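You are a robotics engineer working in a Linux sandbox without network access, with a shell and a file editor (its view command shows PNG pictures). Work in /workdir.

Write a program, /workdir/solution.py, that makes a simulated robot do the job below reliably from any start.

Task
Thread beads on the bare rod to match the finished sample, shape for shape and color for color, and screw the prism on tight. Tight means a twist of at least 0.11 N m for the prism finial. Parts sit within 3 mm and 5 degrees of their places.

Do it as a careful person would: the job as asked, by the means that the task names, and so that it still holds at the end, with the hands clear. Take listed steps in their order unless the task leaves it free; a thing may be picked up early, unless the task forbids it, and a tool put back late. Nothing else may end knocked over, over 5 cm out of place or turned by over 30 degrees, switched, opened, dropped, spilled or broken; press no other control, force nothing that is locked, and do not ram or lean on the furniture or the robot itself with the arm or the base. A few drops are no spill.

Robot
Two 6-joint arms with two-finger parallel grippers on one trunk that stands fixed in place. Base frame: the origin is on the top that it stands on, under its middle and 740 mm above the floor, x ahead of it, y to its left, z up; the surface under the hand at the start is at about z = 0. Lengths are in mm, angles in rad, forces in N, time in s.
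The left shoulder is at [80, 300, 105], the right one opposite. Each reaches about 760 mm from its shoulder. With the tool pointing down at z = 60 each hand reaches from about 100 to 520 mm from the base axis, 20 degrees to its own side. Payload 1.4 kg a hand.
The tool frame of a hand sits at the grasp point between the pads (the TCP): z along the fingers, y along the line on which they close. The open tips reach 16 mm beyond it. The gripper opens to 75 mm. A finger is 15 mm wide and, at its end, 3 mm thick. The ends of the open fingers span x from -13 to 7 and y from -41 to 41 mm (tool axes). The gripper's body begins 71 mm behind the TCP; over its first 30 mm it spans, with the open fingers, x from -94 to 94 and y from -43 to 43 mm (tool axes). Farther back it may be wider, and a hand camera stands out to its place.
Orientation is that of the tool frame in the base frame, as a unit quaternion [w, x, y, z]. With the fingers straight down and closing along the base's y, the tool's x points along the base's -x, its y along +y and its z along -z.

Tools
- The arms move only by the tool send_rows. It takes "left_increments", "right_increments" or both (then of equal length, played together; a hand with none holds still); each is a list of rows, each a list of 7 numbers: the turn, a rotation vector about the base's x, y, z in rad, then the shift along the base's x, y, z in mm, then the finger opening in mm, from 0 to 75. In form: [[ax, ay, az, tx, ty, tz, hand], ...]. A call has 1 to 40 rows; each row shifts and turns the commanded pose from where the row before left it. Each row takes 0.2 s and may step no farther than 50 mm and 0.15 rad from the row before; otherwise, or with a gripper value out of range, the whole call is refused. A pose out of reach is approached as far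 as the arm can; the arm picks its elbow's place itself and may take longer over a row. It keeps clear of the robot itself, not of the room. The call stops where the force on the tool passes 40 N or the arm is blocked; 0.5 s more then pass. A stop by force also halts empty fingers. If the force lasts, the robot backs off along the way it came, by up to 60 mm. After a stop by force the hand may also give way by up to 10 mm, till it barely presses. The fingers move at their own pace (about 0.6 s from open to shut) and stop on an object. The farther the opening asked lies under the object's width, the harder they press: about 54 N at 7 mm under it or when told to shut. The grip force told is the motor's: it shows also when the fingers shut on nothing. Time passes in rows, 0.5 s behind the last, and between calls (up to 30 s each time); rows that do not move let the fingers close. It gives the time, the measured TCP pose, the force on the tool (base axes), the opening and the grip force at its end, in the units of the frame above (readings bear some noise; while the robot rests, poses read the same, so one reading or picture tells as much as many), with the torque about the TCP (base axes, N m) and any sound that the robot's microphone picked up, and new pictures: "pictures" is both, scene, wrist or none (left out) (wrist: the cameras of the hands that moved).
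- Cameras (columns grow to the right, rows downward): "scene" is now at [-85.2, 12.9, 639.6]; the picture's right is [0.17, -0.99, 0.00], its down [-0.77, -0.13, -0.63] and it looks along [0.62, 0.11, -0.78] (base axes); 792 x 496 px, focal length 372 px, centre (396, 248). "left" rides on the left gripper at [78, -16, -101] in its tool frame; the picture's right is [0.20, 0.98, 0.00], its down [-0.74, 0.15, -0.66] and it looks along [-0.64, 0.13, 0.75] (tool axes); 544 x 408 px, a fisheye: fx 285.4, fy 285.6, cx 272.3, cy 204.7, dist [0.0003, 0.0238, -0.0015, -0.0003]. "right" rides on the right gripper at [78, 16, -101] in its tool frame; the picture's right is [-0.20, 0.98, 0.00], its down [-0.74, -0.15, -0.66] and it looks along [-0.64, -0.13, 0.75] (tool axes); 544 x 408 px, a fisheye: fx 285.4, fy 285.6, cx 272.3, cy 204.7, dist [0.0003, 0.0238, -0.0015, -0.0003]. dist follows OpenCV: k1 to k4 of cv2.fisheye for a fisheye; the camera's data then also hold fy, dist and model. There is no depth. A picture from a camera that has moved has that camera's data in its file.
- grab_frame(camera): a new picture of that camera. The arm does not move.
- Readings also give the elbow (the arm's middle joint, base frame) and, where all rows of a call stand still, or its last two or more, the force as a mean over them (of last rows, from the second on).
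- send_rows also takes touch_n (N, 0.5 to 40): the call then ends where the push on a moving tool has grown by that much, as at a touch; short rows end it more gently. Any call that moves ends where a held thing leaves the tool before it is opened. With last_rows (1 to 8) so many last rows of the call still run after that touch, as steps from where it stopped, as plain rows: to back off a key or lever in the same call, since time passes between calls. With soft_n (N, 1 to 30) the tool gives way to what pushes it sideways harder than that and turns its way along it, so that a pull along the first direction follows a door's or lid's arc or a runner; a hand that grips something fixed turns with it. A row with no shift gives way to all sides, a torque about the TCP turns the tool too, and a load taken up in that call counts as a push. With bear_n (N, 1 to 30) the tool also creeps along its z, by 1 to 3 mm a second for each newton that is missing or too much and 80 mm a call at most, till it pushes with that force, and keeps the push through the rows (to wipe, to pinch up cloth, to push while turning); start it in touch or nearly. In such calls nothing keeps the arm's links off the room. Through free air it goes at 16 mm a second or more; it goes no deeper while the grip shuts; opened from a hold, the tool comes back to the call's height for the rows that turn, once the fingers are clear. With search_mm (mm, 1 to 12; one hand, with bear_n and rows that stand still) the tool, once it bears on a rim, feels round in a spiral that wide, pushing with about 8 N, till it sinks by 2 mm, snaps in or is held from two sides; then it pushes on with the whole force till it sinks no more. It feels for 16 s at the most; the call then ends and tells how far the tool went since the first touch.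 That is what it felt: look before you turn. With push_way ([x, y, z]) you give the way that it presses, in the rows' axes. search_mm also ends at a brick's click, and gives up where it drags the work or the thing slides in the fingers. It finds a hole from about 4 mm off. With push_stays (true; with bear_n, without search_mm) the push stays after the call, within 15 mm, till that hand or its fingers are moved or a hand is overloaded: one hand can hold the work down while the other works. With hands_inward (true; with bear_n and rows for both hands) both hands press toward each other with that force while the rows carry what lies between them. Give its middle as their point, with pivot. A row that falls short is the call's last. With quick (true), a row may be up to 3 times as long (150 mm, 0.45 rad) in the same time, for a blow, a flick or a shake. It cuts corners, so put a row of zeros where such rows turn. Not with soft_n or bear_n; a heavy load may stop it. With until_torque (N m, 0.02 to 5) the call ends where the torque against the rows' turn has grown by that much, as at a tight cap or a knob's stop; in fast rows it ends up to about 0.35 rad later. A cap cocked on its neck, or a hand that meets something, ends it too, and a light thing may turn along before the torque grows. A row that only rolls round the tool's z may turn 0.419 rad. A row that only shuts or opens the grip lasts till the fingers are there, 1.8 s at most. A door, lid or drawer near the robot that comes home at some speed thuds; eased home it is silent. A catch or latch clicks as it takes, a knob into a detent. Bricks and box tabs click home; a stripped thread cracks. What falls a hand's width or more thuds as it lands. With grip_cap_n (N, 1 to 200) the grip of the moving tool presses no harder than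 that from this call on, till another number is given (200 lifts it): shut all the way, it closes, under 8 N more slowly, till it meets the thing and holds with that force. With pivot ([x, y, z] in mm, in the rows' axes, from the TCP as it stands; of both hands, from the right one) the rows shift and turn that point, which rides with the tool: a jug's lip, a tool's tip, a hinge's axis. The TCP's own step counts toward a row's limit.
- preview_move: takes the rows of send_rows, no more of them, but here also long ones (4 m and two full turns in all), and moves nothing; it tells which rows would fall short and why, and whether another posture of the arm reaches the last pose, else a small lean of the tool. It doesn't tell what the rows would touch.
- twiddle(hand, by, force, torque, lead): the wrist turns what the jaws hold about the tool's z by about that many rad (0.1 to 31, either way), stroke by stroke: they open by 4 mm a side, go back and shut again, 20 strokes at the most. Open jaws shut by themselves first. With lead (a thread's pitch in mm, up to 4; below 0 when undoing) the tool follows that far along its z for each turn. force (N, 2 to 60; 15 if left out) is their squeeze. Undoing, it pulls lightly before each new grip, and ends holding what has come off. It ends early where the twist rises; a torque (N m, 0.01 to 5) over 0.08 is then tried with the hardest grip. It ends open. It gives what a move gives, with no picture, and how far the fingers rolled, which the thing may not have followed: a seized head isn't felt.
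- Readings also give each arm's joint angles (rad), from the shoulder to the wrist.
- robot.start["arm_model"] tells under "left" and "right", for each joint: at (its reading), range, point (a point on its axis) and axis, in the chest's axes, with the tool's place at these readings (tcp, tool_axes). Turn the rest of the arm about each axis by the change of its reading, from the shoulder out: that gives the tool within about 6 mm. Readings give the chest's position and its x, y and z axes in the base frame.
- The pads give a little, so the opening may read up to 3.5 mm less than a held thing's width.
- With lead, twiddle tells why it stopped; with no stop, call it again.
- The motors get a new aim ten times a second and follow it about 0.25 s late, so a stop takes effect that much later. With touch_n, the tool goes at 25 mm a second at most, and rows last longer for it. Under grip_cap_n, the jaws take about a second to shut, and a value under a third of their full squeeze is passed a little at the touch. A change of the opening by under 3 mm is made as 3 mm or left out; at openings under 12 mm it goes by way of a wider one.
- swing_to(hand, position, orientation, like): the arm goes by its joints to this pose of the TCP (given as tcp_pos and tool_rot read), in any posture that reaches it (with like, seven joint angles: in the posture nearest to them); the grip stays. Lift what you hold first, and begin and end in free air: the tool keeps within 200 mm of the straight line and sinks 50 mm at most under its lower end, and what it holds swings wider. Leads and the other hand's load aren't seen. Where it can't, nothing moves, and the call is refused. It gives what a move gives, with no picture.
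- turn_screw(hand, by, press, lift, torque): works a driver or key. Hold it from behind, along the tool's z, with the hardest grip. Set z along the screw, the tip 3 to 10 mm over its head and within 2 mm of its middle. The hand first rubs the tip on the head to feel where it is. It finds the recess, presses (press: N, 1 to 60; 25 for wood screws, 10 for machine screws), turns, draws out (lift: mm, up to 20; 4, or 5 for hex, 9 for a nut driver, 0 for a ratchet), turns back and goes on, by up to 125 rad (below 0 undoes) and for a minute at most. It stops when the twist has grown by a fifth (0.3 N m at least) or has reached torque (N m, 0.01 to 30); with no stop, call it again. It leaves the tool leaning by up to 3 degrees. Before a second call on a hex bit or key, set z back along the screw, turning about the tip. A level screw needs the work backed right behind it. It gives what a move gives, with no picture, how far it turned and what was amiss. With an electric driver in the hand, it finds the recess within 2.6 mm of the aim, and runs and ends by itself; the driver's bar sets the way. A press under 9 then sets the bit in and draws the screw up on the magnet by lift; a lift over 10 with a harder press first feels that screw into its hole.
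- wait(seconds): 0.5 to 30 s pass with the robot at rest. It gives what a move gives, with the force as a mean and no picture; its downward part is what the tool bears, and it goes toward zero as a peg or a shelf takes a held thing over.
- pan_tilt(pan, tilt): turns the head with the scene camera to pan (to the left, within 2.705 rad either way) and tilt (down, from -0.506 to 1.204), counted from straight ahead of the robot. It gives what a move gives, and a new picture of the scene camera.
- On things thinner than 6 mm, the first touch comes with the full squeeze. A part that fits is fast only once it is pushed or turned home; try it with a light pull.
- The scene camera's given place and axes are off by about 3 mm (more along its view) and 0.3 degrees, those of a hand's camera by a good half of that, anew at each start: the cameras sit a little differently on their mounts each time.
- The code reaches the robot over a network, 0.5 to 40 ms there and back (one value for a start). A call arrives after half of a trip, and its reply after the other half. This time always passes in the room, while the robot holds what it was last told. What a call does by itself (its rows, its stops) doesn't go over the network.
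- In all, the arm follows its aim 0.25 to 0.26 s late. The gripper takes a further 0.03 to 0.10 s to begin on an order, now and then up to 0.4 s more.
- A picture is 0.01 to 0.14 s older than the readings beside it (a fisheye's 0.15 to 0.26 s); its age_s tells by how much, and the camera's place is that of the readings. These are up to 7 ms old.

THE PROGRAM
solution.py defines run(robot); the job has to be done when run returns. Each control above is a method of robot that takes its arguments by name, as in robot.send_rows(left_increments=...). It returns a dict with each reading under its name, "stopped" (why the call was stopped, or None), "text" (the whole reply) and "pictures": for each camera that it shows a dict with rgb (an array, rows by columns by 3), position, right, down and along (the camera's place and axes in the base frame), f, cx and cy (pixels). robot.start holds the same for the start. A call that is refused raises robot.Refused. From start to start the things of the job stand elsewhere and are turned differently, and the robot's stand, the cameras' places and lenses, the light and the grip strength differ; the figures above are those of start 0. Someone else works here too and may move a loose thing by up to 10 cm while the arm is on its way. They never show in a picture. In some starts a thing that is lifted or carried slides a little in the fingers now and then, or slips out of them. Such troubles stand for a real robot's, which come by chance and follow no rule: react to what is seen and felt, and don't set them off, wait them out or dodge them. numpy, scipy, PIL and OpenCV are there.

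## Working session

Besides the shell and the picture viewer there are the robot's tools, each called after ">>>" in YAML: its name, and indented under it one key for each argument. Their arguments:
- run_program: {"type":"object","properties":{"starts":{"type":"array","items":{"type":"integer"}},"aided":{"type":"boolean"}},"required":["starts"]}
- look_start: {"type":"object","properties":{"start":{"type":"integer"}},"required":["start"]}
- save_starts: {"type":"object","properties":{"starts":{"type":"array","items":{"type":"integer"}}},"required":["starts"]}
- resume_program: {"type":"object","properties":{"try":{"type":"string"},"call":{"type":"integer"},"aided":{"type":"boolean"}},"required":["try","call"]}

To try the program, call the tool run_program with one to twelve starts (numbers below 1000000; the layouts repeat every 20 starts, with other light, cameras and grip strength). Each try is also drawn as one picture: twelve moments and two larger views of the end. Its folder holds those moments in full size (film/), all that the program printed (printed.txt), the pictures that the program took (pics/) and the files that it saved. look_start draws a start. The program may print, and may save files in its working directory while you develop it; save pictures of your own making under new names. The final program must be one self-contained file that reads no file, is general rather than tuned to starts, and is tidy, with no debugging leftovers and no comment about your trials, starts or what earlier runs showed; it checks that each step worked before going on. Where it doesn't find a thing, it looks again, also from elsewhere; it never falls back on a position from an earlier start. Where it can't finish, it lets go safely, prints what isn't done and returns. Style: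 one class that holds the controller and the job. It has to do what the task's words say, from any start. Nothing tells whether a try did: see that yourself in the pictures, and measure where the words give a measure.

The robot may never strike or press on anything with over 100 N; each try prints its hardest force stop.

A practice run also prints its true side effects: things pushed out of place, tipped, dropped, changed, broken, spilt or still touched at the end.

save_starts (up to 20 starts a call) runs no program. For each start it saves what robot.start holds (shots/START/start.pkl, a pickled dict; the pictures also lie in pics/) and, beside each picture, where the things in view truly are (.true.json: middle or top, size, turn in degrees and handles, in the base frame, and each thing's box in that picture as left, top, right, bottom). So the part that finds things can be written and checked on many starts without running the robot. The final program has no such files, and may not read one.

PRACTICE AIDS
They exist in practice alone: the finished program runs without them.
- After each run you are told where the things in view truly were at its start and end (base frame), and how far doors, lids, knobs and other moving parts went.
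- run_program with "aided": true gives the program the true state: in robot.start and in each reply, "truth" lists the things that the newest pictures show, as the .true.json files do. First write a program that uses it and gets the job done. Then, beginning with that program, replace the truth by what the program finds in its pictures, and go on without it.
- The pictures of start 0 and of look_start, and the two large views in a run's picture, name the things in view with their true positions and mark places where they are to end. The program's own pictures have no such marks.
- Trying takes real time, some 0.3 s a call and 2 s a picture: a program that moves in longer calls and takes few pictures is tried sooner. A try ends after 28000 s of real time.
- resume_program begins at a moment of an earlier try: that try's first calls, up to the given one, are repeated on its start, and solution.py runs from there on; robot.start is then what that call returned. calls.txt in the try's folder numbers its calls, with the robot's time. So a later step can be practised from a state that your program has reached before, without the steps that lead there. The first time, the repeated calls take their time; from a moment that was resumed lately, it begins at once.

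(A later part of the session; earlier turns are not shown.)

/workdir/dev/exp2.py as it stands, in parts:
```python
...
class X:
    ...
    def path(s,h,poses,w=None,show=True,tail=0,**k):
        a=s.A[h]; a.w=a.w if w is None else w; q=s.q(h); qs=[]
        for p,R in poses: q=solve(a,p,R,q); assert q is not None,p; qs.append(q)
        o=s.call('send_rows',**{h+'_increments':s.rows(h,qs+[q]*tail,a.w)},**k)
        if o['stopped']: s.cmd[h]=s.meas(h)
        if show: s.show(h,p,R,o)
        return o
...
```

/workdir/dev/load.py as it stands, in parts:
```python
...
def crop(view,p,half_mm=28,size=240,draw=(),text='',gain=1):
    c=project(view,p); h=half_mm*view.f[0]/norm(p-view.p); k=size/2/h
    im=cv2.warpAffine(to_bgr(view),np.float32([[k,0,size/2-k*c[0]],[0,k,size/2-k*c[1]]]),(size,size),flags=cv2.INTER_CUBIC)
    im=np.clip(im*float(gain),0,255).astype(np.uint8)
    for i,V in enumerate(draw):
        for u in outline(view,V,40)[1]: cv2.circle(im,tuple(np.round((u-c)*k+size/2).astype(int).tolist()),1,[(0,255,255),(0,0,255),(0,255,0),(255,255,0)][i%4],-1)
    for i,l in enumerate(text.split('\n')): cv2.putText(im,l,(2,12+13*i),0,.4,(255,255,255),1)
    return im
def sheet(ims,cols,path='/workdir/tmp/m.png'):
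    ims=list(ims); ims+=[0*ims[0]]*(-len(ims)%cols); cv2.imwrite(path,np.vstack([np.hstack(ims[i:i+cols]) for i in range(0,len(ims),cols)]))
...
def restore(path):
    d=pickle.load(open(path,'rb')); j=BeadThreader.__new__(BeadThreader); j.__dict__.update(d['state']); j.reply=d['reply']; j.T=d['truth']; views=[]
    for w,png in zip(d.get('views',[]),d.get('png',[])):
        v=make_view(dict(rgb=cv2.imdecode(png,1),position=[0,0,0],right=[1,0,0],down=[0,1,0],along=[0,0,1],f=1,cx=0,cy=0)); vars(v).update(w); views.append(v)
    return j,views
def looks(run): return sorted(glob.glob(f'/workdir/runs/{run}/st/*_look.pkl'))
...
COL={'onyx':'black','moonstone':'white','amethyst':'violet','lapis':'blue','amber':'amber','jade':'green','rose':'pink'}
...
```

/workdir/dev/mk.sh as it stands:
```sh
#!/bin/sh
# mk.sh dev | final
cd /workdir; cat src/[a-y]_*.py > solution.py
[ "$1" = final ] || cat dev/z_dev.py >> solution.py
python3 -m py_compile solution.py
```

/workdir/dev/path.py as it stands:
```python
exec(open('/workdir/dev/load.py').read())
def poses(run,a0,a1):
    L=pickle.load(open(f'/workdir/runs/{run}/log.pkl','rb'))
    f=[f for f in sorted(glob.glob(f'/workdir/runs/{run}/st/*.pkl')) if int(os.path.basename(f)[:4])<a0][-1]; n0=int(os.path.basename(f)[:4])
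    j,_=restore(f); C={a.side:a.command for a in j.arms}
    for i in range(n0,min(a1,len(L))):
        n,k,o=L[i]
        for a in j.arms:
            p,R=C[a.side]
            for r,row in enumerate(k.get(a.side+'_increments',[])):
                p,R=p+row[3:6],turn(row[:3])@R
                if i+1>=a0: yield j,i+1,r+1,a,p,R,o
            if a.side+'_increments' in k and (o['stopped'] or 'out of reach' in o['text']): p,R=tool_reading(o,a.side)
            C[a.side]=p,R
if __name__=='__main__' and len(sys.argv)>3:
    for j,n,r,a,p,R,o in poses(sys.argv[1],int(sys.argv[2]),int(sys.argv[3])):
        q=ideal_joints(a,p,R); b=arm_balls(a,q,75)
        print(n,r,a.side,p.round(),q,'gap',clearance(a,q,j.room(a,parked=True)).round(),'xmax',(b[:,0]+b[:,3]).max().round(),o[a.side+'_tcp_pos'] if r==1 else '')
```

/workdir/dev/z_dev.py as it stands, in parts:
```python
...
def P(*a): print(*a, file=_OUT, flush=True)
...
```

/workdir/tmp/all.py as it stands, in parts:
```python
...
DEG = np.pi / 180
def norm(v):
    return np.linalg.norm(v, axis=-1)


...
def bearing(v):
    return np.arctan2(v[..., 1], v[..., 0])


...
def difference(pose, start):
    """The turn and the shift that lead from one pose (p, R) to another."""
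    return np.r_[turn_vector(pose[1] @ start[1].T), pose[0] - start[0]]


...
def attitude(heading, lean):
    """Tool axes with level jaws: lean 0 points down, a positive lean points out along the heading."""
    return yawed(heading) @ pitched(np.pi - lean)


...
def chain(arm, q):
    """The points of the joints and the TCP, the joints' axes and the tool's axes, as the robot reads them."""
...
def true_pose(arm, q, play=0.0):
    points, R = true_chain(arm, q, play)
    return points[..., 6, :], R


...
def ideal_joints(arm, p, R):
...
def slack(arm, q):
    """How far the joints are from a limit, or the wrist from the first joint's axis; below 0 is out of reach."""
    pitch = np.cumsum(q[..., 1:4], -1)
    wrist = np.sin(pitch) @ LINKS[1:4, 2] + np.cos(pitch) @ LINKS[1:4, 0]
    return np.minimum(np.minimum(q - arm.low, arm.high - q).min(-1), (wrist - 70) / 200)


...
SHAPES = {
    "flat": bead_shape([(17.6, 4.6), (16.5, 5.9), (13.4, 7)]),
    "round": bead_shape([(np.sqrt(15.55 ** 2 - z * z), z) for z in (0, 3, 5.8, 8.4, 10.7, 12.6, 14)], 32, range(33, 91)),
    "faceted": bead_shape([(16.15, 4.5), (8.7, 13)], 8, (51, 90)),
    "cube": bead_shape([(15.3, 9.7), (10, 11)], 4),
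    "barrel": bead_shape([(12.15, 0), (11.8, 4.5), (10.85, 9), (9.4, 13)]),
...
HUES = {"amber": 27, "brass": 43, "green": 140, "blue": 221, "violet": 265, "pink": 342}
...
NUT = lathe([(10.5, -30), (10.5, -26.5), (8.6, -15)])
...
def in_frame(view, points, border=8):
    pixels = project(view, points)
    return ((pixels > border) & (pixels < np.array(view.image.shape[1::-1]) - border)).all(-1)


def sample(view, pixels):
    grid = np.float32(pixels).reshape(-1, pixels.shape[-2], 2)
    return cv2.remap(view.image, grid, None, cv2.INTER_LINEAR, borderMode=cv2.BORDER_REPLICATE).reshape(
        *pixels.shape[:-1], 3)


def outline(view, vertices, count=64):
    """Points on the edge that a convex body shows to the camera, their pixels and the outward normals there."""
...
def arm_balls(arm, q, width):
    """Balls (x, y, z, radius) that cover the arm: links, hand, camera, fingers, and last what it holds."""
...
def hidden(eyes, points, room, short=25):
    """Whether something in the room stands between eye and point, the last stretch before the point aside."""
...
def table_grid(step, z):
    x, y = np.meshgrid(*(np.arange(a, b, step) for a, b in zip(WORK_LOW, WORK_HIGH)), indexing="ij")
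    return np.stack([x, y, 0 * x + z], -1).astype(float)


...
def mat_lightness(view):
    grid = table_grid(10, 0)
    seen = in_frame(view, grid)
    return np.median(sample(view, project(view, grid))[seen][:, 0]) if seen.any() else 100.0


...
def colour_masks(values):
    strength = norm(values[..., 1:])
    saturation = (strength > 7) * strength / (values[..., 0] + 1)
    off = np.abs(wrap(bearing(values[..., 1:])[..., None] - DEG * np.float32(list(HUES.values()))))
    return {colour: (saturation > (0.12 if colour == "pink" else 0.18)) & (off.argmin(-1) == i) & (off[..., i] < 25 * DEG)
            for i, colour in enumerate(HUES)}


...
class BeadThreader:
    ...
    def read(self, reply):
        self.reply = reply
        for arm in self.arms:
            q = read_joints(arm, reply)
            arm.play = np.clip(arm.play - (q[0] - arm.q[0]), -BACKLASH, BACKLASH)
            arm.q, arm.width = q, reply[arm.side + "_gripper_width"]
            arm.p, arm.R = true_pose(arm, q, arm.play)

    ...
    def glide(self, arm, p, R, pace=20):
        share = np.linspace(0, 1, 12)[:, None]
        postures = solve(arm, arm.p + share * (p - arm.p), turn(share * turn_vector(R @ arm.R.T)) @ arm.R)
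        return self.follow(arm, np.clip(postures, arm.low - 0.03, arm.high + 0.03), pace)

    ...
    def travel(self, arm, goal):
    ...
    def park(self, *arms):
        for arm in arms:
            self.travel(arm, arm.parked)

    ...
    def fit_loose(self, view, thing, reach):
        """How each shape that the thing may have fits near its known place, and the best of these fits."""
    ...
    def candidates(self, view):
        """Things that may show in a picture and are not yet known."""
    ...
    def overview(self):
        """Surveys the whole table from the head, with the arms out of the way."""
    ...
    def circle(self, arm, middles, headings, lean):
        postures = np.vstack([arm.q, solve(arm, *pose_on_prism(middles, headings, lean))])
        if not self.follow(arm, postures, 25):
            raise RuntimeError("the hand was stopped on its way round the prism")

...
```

View /workdir/tmp/m.png

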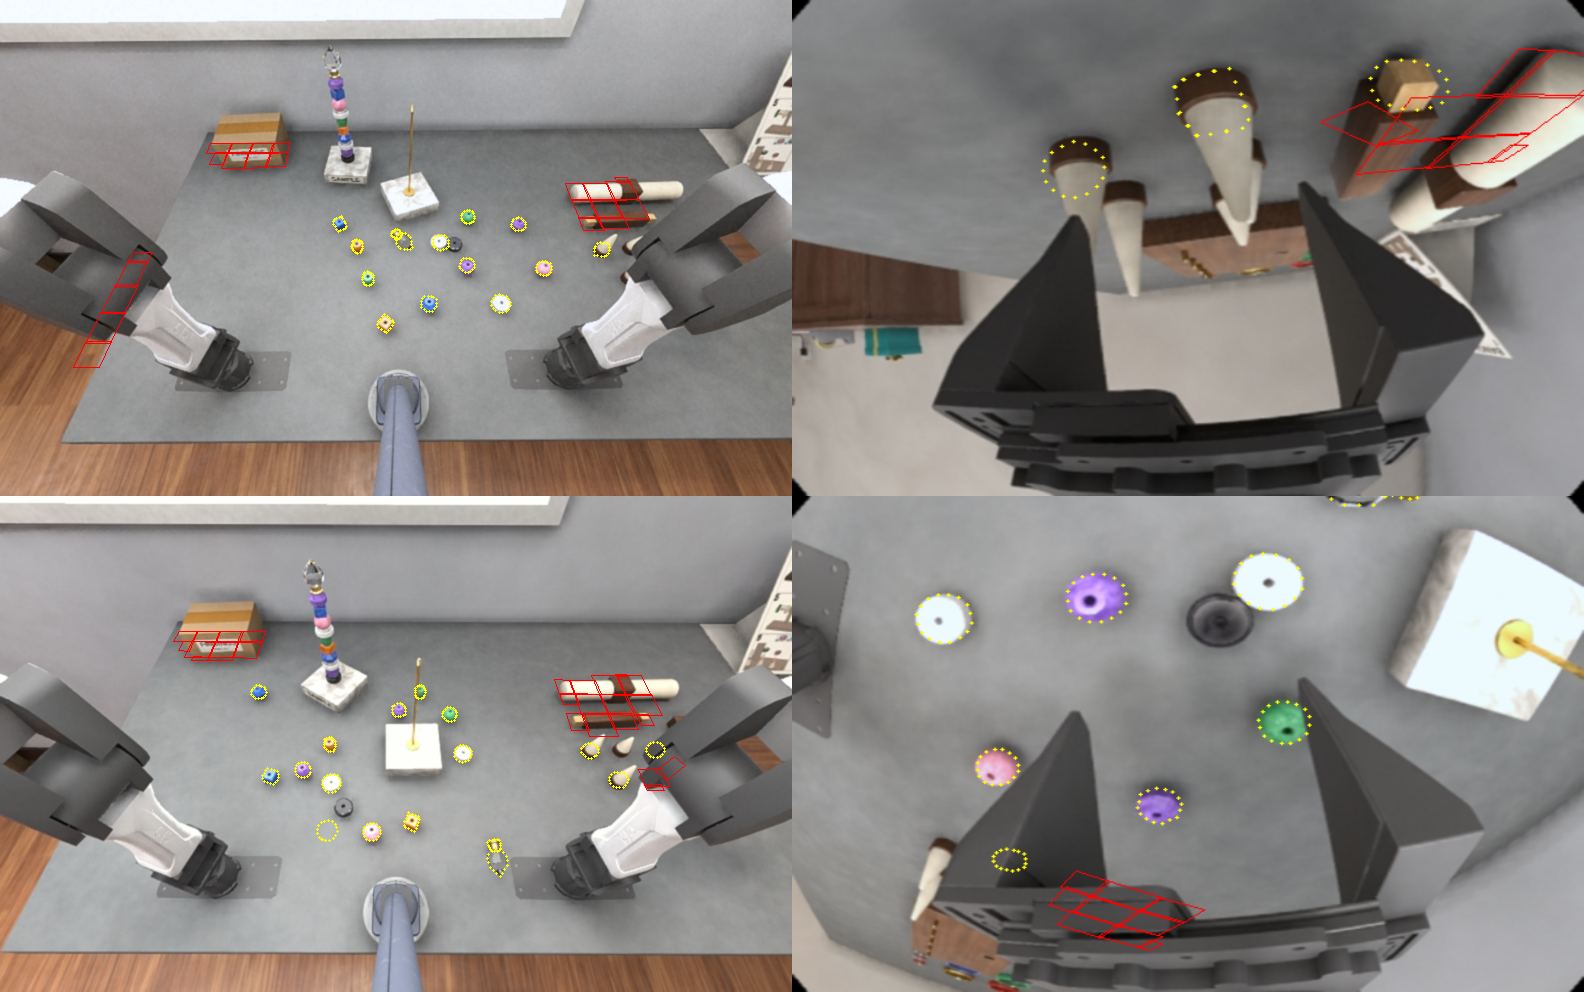

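```bash
cd /workdir && cat > tmp/det.py <<'E'
exec(open('dev/load.py').read())
from multiprocessing import Pool
def one(f):
    j,views=restore(f); out=[]
    if j.rod is None or j.sample is None: return out
    v=views[0]; n=int(os.path.basename(f)[:4])
    if len(views)>1 or any(a.load for a in j.arms) or len(j.stack)>10 or (v.camera is not j.head and n<70): return out
    j.loose=[]; j.clutter=[]
    true=[(next((c for k,c in COL.items() if k in name),'brass'),np.array(t['centre'])) for name,ts in j.T.items() for t in ts if 'bead' in name or 'prism' in name]
    for t in j.candidates(v):
        fits,found=j.fit_loose(v,t,8); shape=max(fits,key=lambda s:fits[s].score)
        d=min([norm((p-found.p)[:2]) for c,p in true if c==t.colour],default=999)
        V=NUT if t.kind=='prism' else SHAPES[shape].vertices; e=outline(v,found.p+V@found.R.T,24)[1]; c=e.mean(0)
        vals=sample(v,c+(e-c)*np.array([.35,.55,.75])[:,None,None]).reshape(-1,3); ring=sample(v,c+(e-c)*1.6)
        out.append(dict(f=f,side=v.camera.side,colour=t.colour,p=found.p,d=d,match=found.match,vals=vals,ring=ring,mat=mat_lightness(v),im=crop(v,found.p,35,80)))
    return out
if __name__=='__main__':
    fs=[]
    for run in sorted(glob.glob('runs/02[02]_*')+glob.glob('runs/01[89]_*')): fs+=looks(os.path.basename(run))[1::4]
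    R=sum(Pool(2).map(one,fs,8),[]); pickle.dump(R,open('tmp/det.pkl','wb')); print(len(fs),len(R))
E
time OMP_NUM_THREADS=1 python3 tmp/det.py
```

```text
631 2526
real	2m30.046s
user	4m43.203s
sys	0m12.838s
```

```bash
cd /workdir && cat > tmp/det2.py <<'E'
exec(open('dev/load.py').read())
R=pickle.load(open('tmp/det.pkl','rb')); pc=lambda x:np.percentile(x,[0,2,10,50,90,98,100]) if len(x) else ''
for r in R:
    v=r['vals']; r['sat']=np.median(norm(v[:,1:])/(v[:,0]+1)); r['hue']=bearing(np.median(v[:,1:],0))/DEG%360; r['light']=np.median(v[:,0])/np.median(r['ring'][:,0]); r['frac']=colour_masks(v)[r['colour']].mean() if r['colour'] in HUES else 0
    r['sat80']=np.percentile(norm(v[:,1:])/(v[:,0]+1),75); r['str']=np.median(norm(v[:,1:]))/r['mat']; r['ringl']=np.median(r['ring'][:,0])/r['mat']
if __name__=='__main__':
  for c in ('amber','brass','black','white','pink','green','blue','violet'):
    for good in (1,0):
        S=[r for r in R if r['colour']==c and (r['d']<18)==good and (good or r['match']>.45)]
        print(c,good,len(S))
        for k in (('match','sat','str','frac','hue','light','ringl') if c in('amber','brass','black','white') else ('match','frac')): S and print('    ',k,pc([r[k] for r in S]))
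E
python3 tmp/det2.py
```

```text
amber 1 227
     match [0.66 0.83 0.88 0.96 0.99 0.99 1.  ]
     sat [0.16 0.28 0.39 0.58 0.79 0.85 0.94]
     str [0.23 0.34 0.41 0.59 0.8  0.87 1.04]
     frac [0.11 0.2  0.58 1.   1.   1.   1.  ]
     hue [20.34 24.15 25.45 28.42 33.65 42.85 51.83]
     light [0.47 0.61 0.73 1.07 1.36 1.45 1.56]
     ringl [0.71 0.83 0.92 1.03 1.12 1.25 1.58]
amber 0 88
     match [0.47 0.49 0.52 0.63 0.96 0.98 0.99]
     sat [0.08 0.09 0.1  0.14 0.52 0.83 0.86]
     str [0.07 0.08 0.11 0.15 0.62 0.79 0.88]
     frac [0.1  0.13 0.25 0.46 0.94 1.   1.  ]
     hue [24.24 24.6  26.27 31.84 34.26 35.88 37.24]
     light [0.33 0.44 0.57 1.15 1.61 1.76 1.8 ]
     ringl [0.7  0.75 0.8  0.97 1.09 1.23 1.28]
brass 1 92
     match [0.33 0.39 0.5  0.62 0.75 0.78 0.78]
     sat [0.09 0.2  0.27 0.35 0.44 0.47 0.49]
     str [0.07 0.23 0.29 0.39 0.49 0.52 0.55]
     frac [0.26 0.47 0.67 0.96 1.   1.   1.  ]
     hue [35.13 38.52 40.27 42.4  46.3  48.55 48.9 ]
     light [0.59 0.76 0.83 1.1  1.29 1.44 1.46]
     ringl [0.83 0.85 0.89 0.99 1.17 1.35 1.43]
brass 0 10
     match [0.46 0.46 0.49 0.55 0.59 0.6  0.6 ]
     sat [0.26 0.26 0.27 0.31 0.48 0.48 0.48]
     str [0.27 0.27 0.29 0.32 0.38 0.43 0.45]
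     frac [0.58 0.61 0.7  0.94 1.   1.   1.  ]
     hue [37.51 37.65 38.24 41.13 43.36 47.46 48.48]
     light [0.46 0.47 0.52 1.15 1.49 1.56 1.58]
     ringl [0.55 0.55 0.57 0.9  1.68 1.74 1.76]
black 1 29
     match [0.71 0.72 0.83 0.98 0.99 0.99 0.99]
     sat [0.02 0.02 0.03 0.03 0.04 0.06 0.08]
     str [0.01 0.01 0.01 0.02 0.02 0.04 0.05]
     frac [0. 0. 0. 0. 0. 0. 0.]
     hue [ 34.96 145.48 236.37 252.93 283.43 299.23 299.31]
     light [0.42 0.44 0.47 0.49 0.64 0.73 0.74]
     ringl [0.84 0.89 0.93 1.01 1.13 1.21 1.28]
black 0 319
     match [0.45 0.45 0.48 0.55 0.64 0.73 0.94]
     sat [0.01 0.01 0.01 0.03 0.35 0.45 0.61]
     str [0.   0.   0.01 0.03 0.27 0.37 0.48]
     frac [0. 0. 0. 0. 0. 0. 0.]
     hue [  1.4    8.37  26.69  97.01 263.42 347.95 357.95]
     light [0.43 0.5  0.63 0.76 0.84 0.93 1.61]
     ringl [0.44 0.5  0.56 0.96 1.11 1.21 1.38]
white 1 207
     match [0.78 0.89 0.93 0.98 0.99 0.99 1.  ]
     sat [0.   0.   0.01 0.02 0.05 0.07 0.09]
     str [0.01 0.01 0.01 0.04 0.09 0.14 0.19]
     frac [0. 0. 0. 0. 0. 0. 0.]
     hue [  0.57   2.14  16.69  55.2  228.24 315.72 340.86]
     light [1.45 1.6  1.71 2.04 2.3  2.43 2.57]
     ringl [0.75 0.84 0.91 1.04 1.17 1.25 1.36]
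white 0 255
     match [0.45 0.46 0.53 0.59 0.65 0.99 0.99]
     sat [0.   0.01 0.05 0.09 0.1  0.11 0.15]
     str [0.   0.02 0.06 0.14 0.17 0.19 0.23]
     frac [0. 0. 0. 0. 0. 0. 0.]
     hue [  7.39  18.28  36.11  38.32  40.76 231.24 337.1 ]
     light [1.02 1.43 1.62 1.88 2.16 2.57 4.39]
     ringl [0.39 0.59 0.73 0.82 1.   1.09 1.22]
pink 1 115
     match [0.54 0.76 0.87 0.98 1.   1.   1.  ]
     frac [0.19 0.28 0.69 1.   1.   1.   1.  ]
pink 0 3
     match [0.9  0.9  0.91 0.97 0.97 0.97 0.97]
     frac [0.35 0.37 0.46 0.93 0.99 1.   1.  ]
green 1 245
     match [0.38 0.64 0.89 0.98 0.99 1.   1.  ]
     frac [0.24 0.54 1.   1.   1.   1.   1.  ]
green 0 13
     match [0.79 0.79 0.8  0.96 0.99 0.99 1.  ]
     frac [1. 1. 1. 1. 1. 1. 1.]
blue 1 223
     match [0.66 0.72 0.82 0.95 0.98 0.99 1.  ]
     frac [0.61 0.94 1.   1.   1.   1.   1.  ]
blue 0 8
     match [0.68 0.7  0.78 0.92 0.96 0.97 0.97]
     frac [0.96 0.96 0.99 1.   1.   1.   1.  ]
violet 1 206
     match [0.73 0.77 0.92 0.98 1.   1.   1.  ]
     frac [0.76 0.86 1.   1.   1.   1.   1.  ]
violet 0 8
     match [0.6  0.64 0.77 0.97 0.98 0.99 0.99]
     frac [0.9 0.9 0.9 1.  1.  1.  1. ]
```

```bash
cd /workdir && cat > tmp/det3.py <<'E'
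__name__='x'
exec(open('tmp/det2.py').read())
def lab(r):
    im=r['im'].copy(); cv2.putText(im,f"{r['match']:.2f} s{r['sat']:.2f}",(1,9),0,.33,(0,255,255),1); cv2.putText(im,f"l{r['light']:.2f} r{r['ringl']:.2f}",(1,77),0,.33,(0,255,255),1); return im
rows=[]
def add(S,n=18): S=[lab(r) for r in S[:n]]; rows.extend(S+[np.zeros((80,80,3),np.uint8)]*(-len(S)%18))
m=lambda r:-r['match']
add(sorted([r for r in R if r['colour']=='amber' and r['d']<18],key=lambda r:r['sat']))
add(sorted([r for r in R if r['colour']=='amber' and r['d']>18 and r['match']>.55 and r['sat']<.45],key=lambda r:-r['sat']),36)
add(sorted([r for r in R if r['colour']=='brass' and r['d']>18],key=m))
add(sorted([r for r in R if r['colour']=='brass' and r['d']<18],key=m)[::-1])
add(sorted([r for r in R if r['colour']=='black' and r['d']<18],key=m)[::-1])
add(sorted([r for r in R if r['colour']=='black' and r['d']>18],key=m))
add(sorted([r for r in R if r['colour']=='white' and r['d']>18],key=m),36)
add(sorted([r for r in R if r['colour']=='white' and r['d']<18],key=m)[::-1])
add(sorted([r for r in R if r['colour'] in('pink','green','blue','violet') and r['match']<.75],key=m),36)
sheet(rows,18)
E
python3 tmp/det3.py
```

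```text
(no output)
```

View /workdir/tmp/m.png

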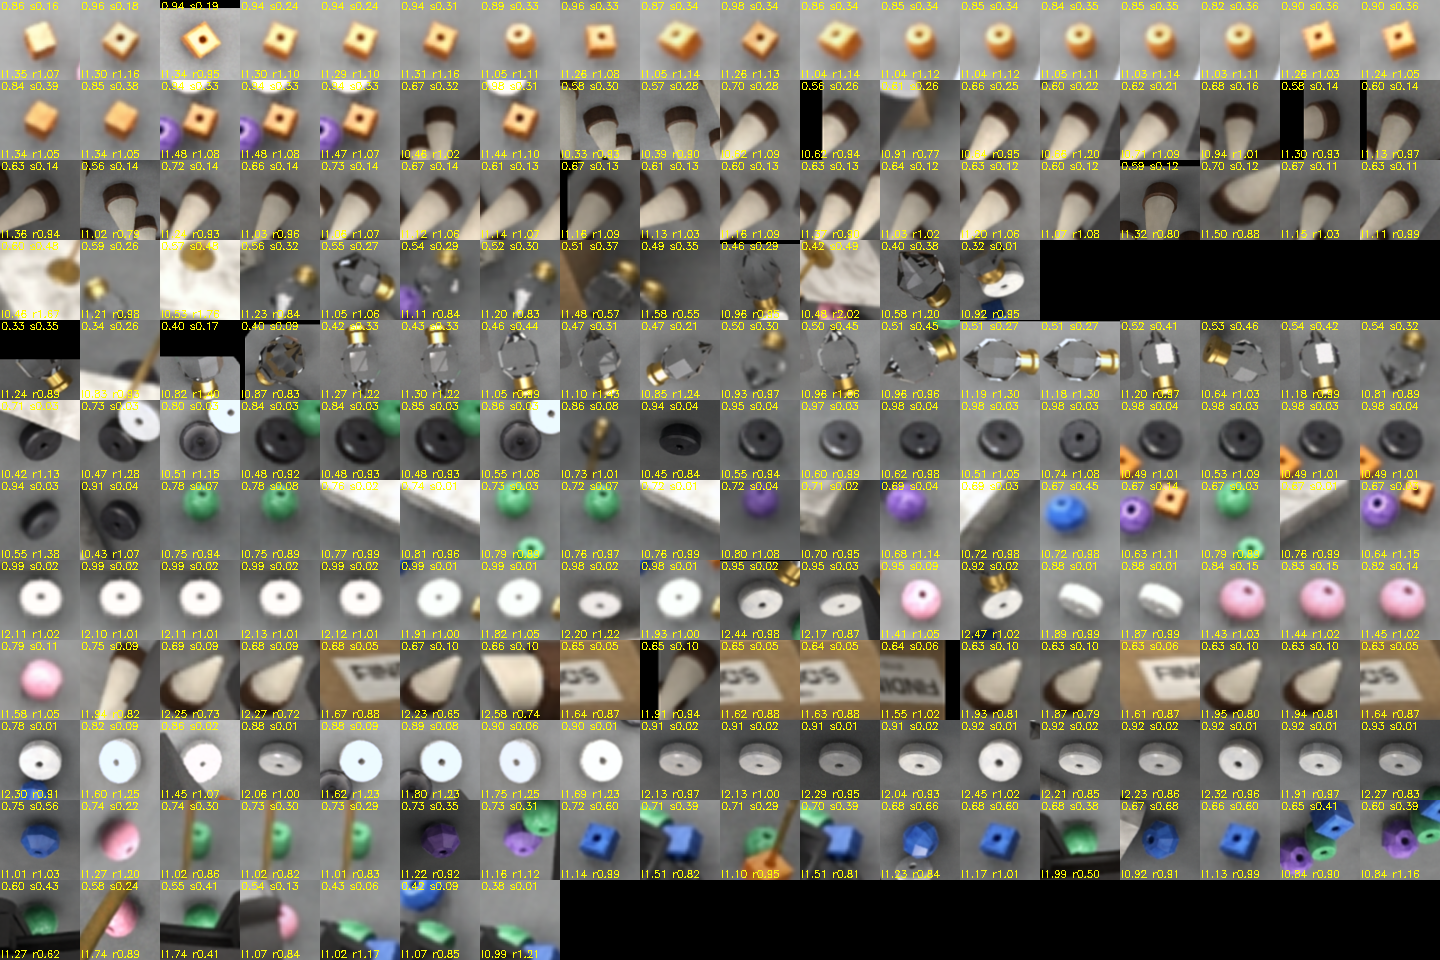

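```bash
cd /workdir && cat > tmp/cov.py <<'E'
exec(open('dev/load.py').read())
ims=[]; C=table_grid(10,0)
for run in ('022_start37','022_start25','022_start30','022_start36','022_start21','022_start23'):
    un=np.ones(C.shape[:2],bool); un2=un.copy()
    for f in looks(run)[:24]:
        j,(v,*_)=restore(f)
        if v.camera is j.head: head=v
        arms=SimpleNamespace(blocks=[],balls=np.vstack([arm_balls(a,a.q,a.width) for a in j.arms])+[0,0,0,20])
        h=un2.copy(); h[h]=hidden(head.p,C[h],arms,0)|~in_frame(head,C[h]); un&=h
        if v.camera is j.head: un2&=h
    im=np.dstack([255-120*un2-100*un]*3).astype(np.uint8); im=cv2.resize(im,None,fx=4,fy=4,interpolation=0)
    for name,ts in j.T.items():
        for t in ts: cv2.circle(im,(int((t['centre'][1]+600)*.4),int((t['centre'][0]+60)*.4)),6,(0,0,255) if 'cone' in name else (0,160,0),1)
    ims.append(im[::-1,::-1])
sheet(ims,3)
E
python3 tmp/cov.py; cat > tmp/fl.py <<'E'
exec(open('dev/load.py').read())
ims=[]
for run in sorted(glob.glob('runs/02[02]_*')+glob.glob('runs/01[89]_*')):
    run=os.path.basename(run); fs=looks(run); seen=set()
    for f,g in zip(fs,fs[1:]):
        d=pickle.load(open(g,'rb')); post=[t['centre'] for t in d['truth'].get('square post',[])]
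        if not post: continue
        bad=[t for t in d['state']['loose'] if t.p[1]<post[0][1]+95 and (t.colour,*np.round(t.p[:2]/30)) not in seen and t.colour in('amber','black','white','brass')]
        if bad: j,(v,*_)=restore(f)
        for t in bad:
            seen.add((t.colour,*np.round(t.p[:2]/30)))
            if v.key not in t.fits: continue
            found=t.fits[v.key][1][t.shape]; V=NUT if t.kind=='prism' else SHAPES[t.shape].vertices; e=outline(v,found.p+V@found.R.T,24)[1]; c=e.mean(0)
            vals=sample(v,c+(e-c)*np.array([.35,.55,.75])[:,None,None]).reshape(-1,3); ring=sample(v,c+(e-c)*1.6)
            ims.append(crop(v,found.p,40,140,[found.p+V@found.R.T],f"{run[1:3]}{run[9:]} {t.colour[:2]} m{found.match:.2f}\n{np.percentile(norm(vals[:,1:]),[25,50,75])/np.median(ring[:,0])}\nl{np.median(vals[:,0])/np.median(ring[:,0]):.2f}"))
sheet(ims,10)  if 0 else sheet(ims,10,'/workdir/tmp/n.png')
E
python3 tmp/fl.py
```

```text
(no output)
```

View /workdir/tmp/m.png

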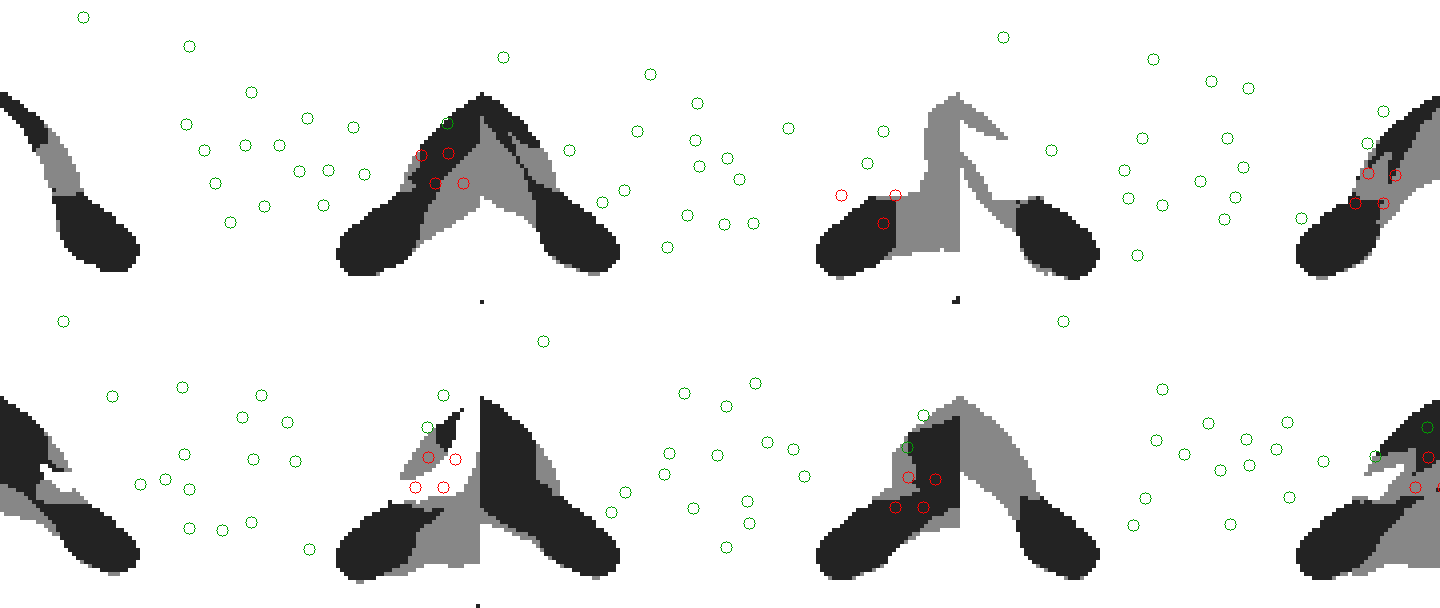

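View /workdir/tmp/n.png

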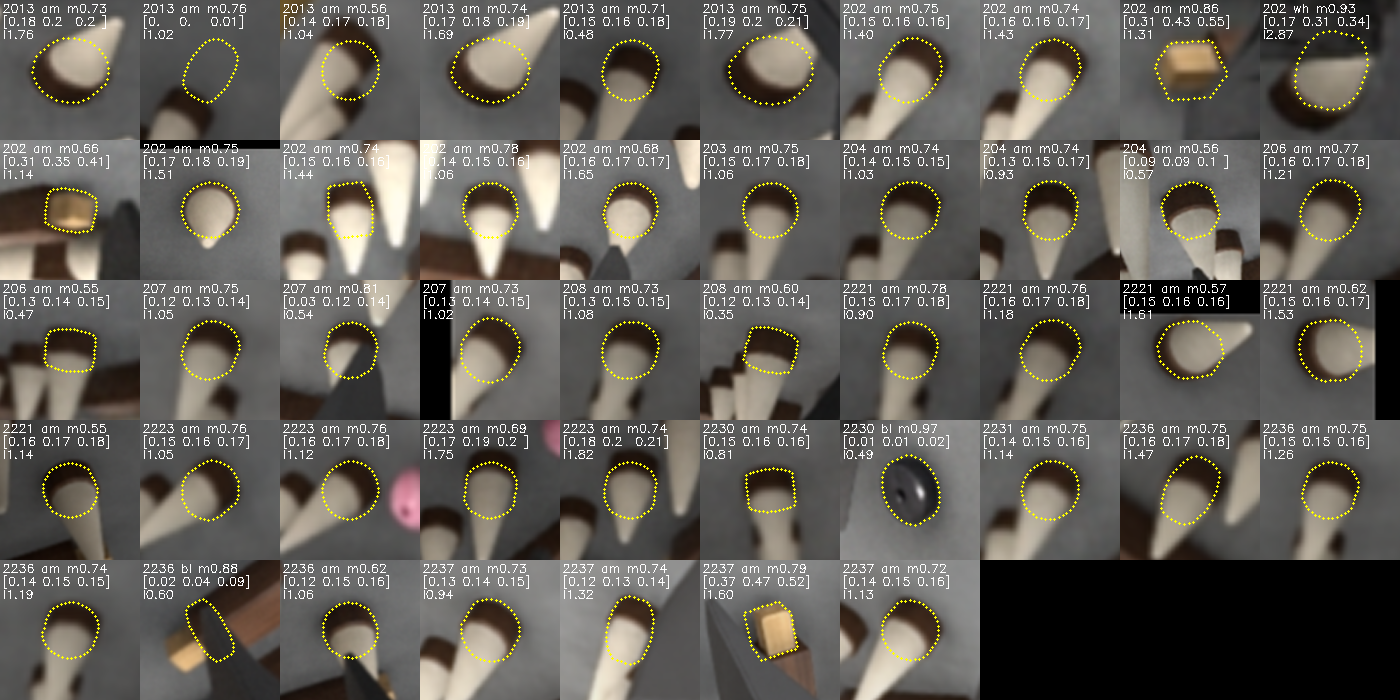

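```bash
cd /workdir && for n in 648 656 672 688; do python3 dev/path.py 022_start36 $n $n | head -6; done; grep -h "robot's body" runs/0[12]*/out.txt | wc -l; grep -l "robot's body" runs/0[12]*/out.txt
cat > dev/hooks.py <<'E'
exec(open('/workdir/dev/hooks_base.py').read())
def main(r):
    j = BeadThreader(r); rng = np.random.default_rng(1); D = []
    for a in j.arms: j.glide(a, *true_pose(a, a.parked * [0, 1, 1, 1, 1, 1]), 30)
    j.overview()
    for a, home, n in ((j.arms[1], [0.3, 0.0, 1.7, 1.2, 0, 0], 500), (j.arms[0], [-1.2, 0.6, 0.9, 0.8, 0, 0], 200)):
        j.travel(a, np.array(home)); k = 0
        while k < n:
            p = rng.uniform([0, -450, 10], [260, 50, 70]); R = attitude(rng.uniform(-np.pi, np.pi), rng.uniform(-45, 50) * DEG); q = ideal_joints(a, p, R)
            if slack(a, q) < 0.02 or min(norm(p[:2] - [60, -300]) - 70, norm(p[:2])) > 120: continue
            pts, _, A = chain(a, np.linspace(a.q, q, 5)); last = a.command; rows = []
            for pose in list(zip(pts[:, 6], A))[1:]: rows.append(np.r_[difference(pose, last), 50].tolist()); last = pose
            o = r.r.preview_move(**{a.side + '_increments': rows}); k += 1; D.append((a.side, p, R, q, o['text']))
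            if k < 4: P(o)
        j.park(a)
    pickle.dump(D, open('prev.pkl', 'wb'))
E
sh dev/mk.sh dev
```

```text
648 1 right [ 104. -176.   83.] [ 0.7  -0.16  2.28  1.34 -0.25  0.66] gap 15.0 xmax 273.0 [102.8, -178.0, 77.1]
648 2 right [ 102. -175.   80.] [ 0.71 -0.16  2.29  1.33 -0.25  0.66] gap 14.0 xmax 272.0 
648 3 right [ 101. -175.   74.] [ 0.72 -0.15  2.31  1.3  -0.25  0.67] gap 13.0 xmax 271.0 
648 4 right [  98. -174.   67.] [ 0.73 -0.14  2.33  1.27 -0.25  0.68] gap 12.0 xmax 268.0 
648 5 right [  96. -174.   62.] [ 0.74 -0.14  2.35  1.25 -0.26  0.68] gap 11.0 xmax 267.0 
648 6 right [  95. -174.   59.] [ 0.74 -0.13  2.36  1.23 -0.26  0.69] gap 11.0 xmax 266.0 
656 1 right [ 112. -173.   80.] [ 0.61  0.11  2.2   1.41 -0.34  0.5 ] gap 25.0 xmax 327.0 [108.6, -173.3, 73.1]
656 2 right [ 110. -173.   77.] [ 0.61  0.11  2.21  1.4  -0.34  0.5 ] gap 24.0 xmax 326.0 
656 3 right [ 108. -173.   72.] [ 0.61  0.12  2.23  1.38 -0.34  0.5 ] gap 24.0 xmax 324.0 
656 4 right [ 105. -174.   66.] [ 0.62  0.12  2.26  1.35 -0.35  0.51] gap 23.0 xmax 322.0 
656 5 right [ 103. -174.   62.] [ 0.62  0.13  2.27  1.33 -0.35  0.51] gap 22.0 xmax 320.0 
656 6 right [ 102. -174.   59.] [ 0.62  0.13  2.28  1.31 -0.35  0.52] gap 21.0 xmax 319.0 
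672 1 right [  81. -176.   85.] [ 1.22 -0.57  2.37  1.3   0.11  1.22] gap -5.0 xmax 169.0 [79.5, -176.3, 76.7]
672 2 right [  82. -176.   81.] [ 1.21 -0.57  2.39  1.29  0.11  1.22] gap -6.0 xmax 170.0 
672 3 right [  82. -176.   76.] [ 1.21 -0.57  2.41  1.26  0.11  1.22] gap -8.0 xmax 170.0 
672 4 right [  83. -176.   69.] [ 1.21 -0.56  2.43  1.23  0.11  1.21] gap -9.0 xmax 171.0 
672 5 right [  84. -176.   64.] [ 1.21 -0.56  2.45  1.21  0.11  1.21] gap -10.0 xmax 171.0 
672 6 right [  84. -176.   60.] [ 1.2  -0.56  2.47  1.2   0.11  1.2 ] gap -10.0 xmax 171.0 
688 1 right [  79. -176.   84.] [ 1.39 -0.6   2.38  1.32  0.23  1.4 ] gap -8.0 xmax 152.0 [77.4, -176.3, 81.1]
688 2 right [  80. -176.   81.] [ 1.39 -0.6   2.4   1.31  0.23  1.39] gap -9.0 xmax 152.0 
688 3 right [  81. -176.   76.] [ 1.38 -0.6   2.42  1.28  0.24  1.39] gap -10.0 xmax 153.0 
688 4 right [  82. -176.   69.] [ 1.38 -0.6   2.44  1.25  0.24  1.38] gap -11.0 xmax 154.0 
688 5 right [  83. -176.   64.] [ 1.37 -0.6   2.46  1.23  0.24  1.38] gap -12.0 xmax 155.0 
688 6 right [  83. -176.   60.] [ 1.37 -0.6   2.48  1.21  0.24  1.37] gap -12.0 xmax 155.0 
20
runs/018_start27/out.txt
runs/018_start29/out.txt
runs/020_start13/out.txt
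runs/022_start36/out.txt
```

>>> run_program:
  starts: [10]
  aided: true

```text
start 10: the program ran to its end; ended at 49 s after 711 calls; force stops 0; side effects: none; picture: runs/023_start10/film.png
truly, at the start (base frame, mm): marble foot middle [323.0, 370.0, 132.0], turned -25.0 degrees; flat onyx bead middle [154.0, -254.0, 7.0], turned -44.0 degrees; round amethyst bead middle [282.0, -109.0, 14.0], turned -164.0 degrees; flat moonstone bead middle [479.0, -122.0, 7.0], turned -12.0 degrees; faceted lapis bead middle [203.0, 179.0, 13.0], turned 92.0 degrees; cube amber bead middle [187.0, 93.0, 11.0], turned 107.0 degrees; barrel jade bead middle [151.0, -62.0, 13.0], turned -30.0 degrees; flat moonstone bead middle [61.0, 155.0, 7.0], turned 158.0 degrees; round rose quartz bead middle [497.0, -30.0, 14.0], turned 78.0 degrees; cube lapis bead middle [354.0, 144.0, 11.0], turned -3.0 degrees; faceted amethyst bead middle [205.0, -90.0, 13.0], turned -3.0 degrees; prism finial middle [245.0, -1.0, 17.0], turned -53.0 degrees; square post middle [342.0, -420.0, 14.0], turned 4.0 degrees; medium ring cone middle [262.0, -355.0, 34.0], turned -90.0 degrees; barrel amber bead middle [273.0, 189.0, 13.0], turned -53.0 degrees; bangle bar middle [422.0, -460.0, 23.0], turned -88.0 degrees
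truly, at the end (base frame, mm): marble foot middle [323.0, 370.0, 132.0], turned -25.0 degrees; flat onyx bead middle [154.0, -254.0, 7.0], turned -44.0 degrees; round amethyst bead middle [282.0, -109.0, 14.0], turned -164.0 degrees; flat moonstone bead middle [479.0, -122.0, 7.0], turned -12.0 degrees; faceted lapis bead middle [203.0, 179.0, 13.0], turned 92.0 degrees; cube amber bead middle [187.0, 93.0, 11.0], turned 107.0 degrees; barrel jade bead middle [151.0, -62.0, 13.0], turned -30.0 degrees; flat moonstone bead middle [61.0, 155.0, 7.0], turned 158.0 degrees; round rose quartz bead middle [497.0, -30.0, 14.0], turned 78.0 degrees; cube lapis bead middle [354.0, 144.0, 11.0], turned -3.0 degrees; faceted amethyst bead middle [205.0, -90.0, 13.0], turned -3.0 degrees; prism finial middle [245.0, -1.0, 17.0], turned -53.0 degrees; short ring cone middle [262.0, -490.0, 26.0], turned -90.0 degrees; short ring cone middle [267.0, -422.0, 26.0], turned -90.0 degrees; medium ring cone middle [192.0, -390.0, 34.0], turned -90.0 degrees
```

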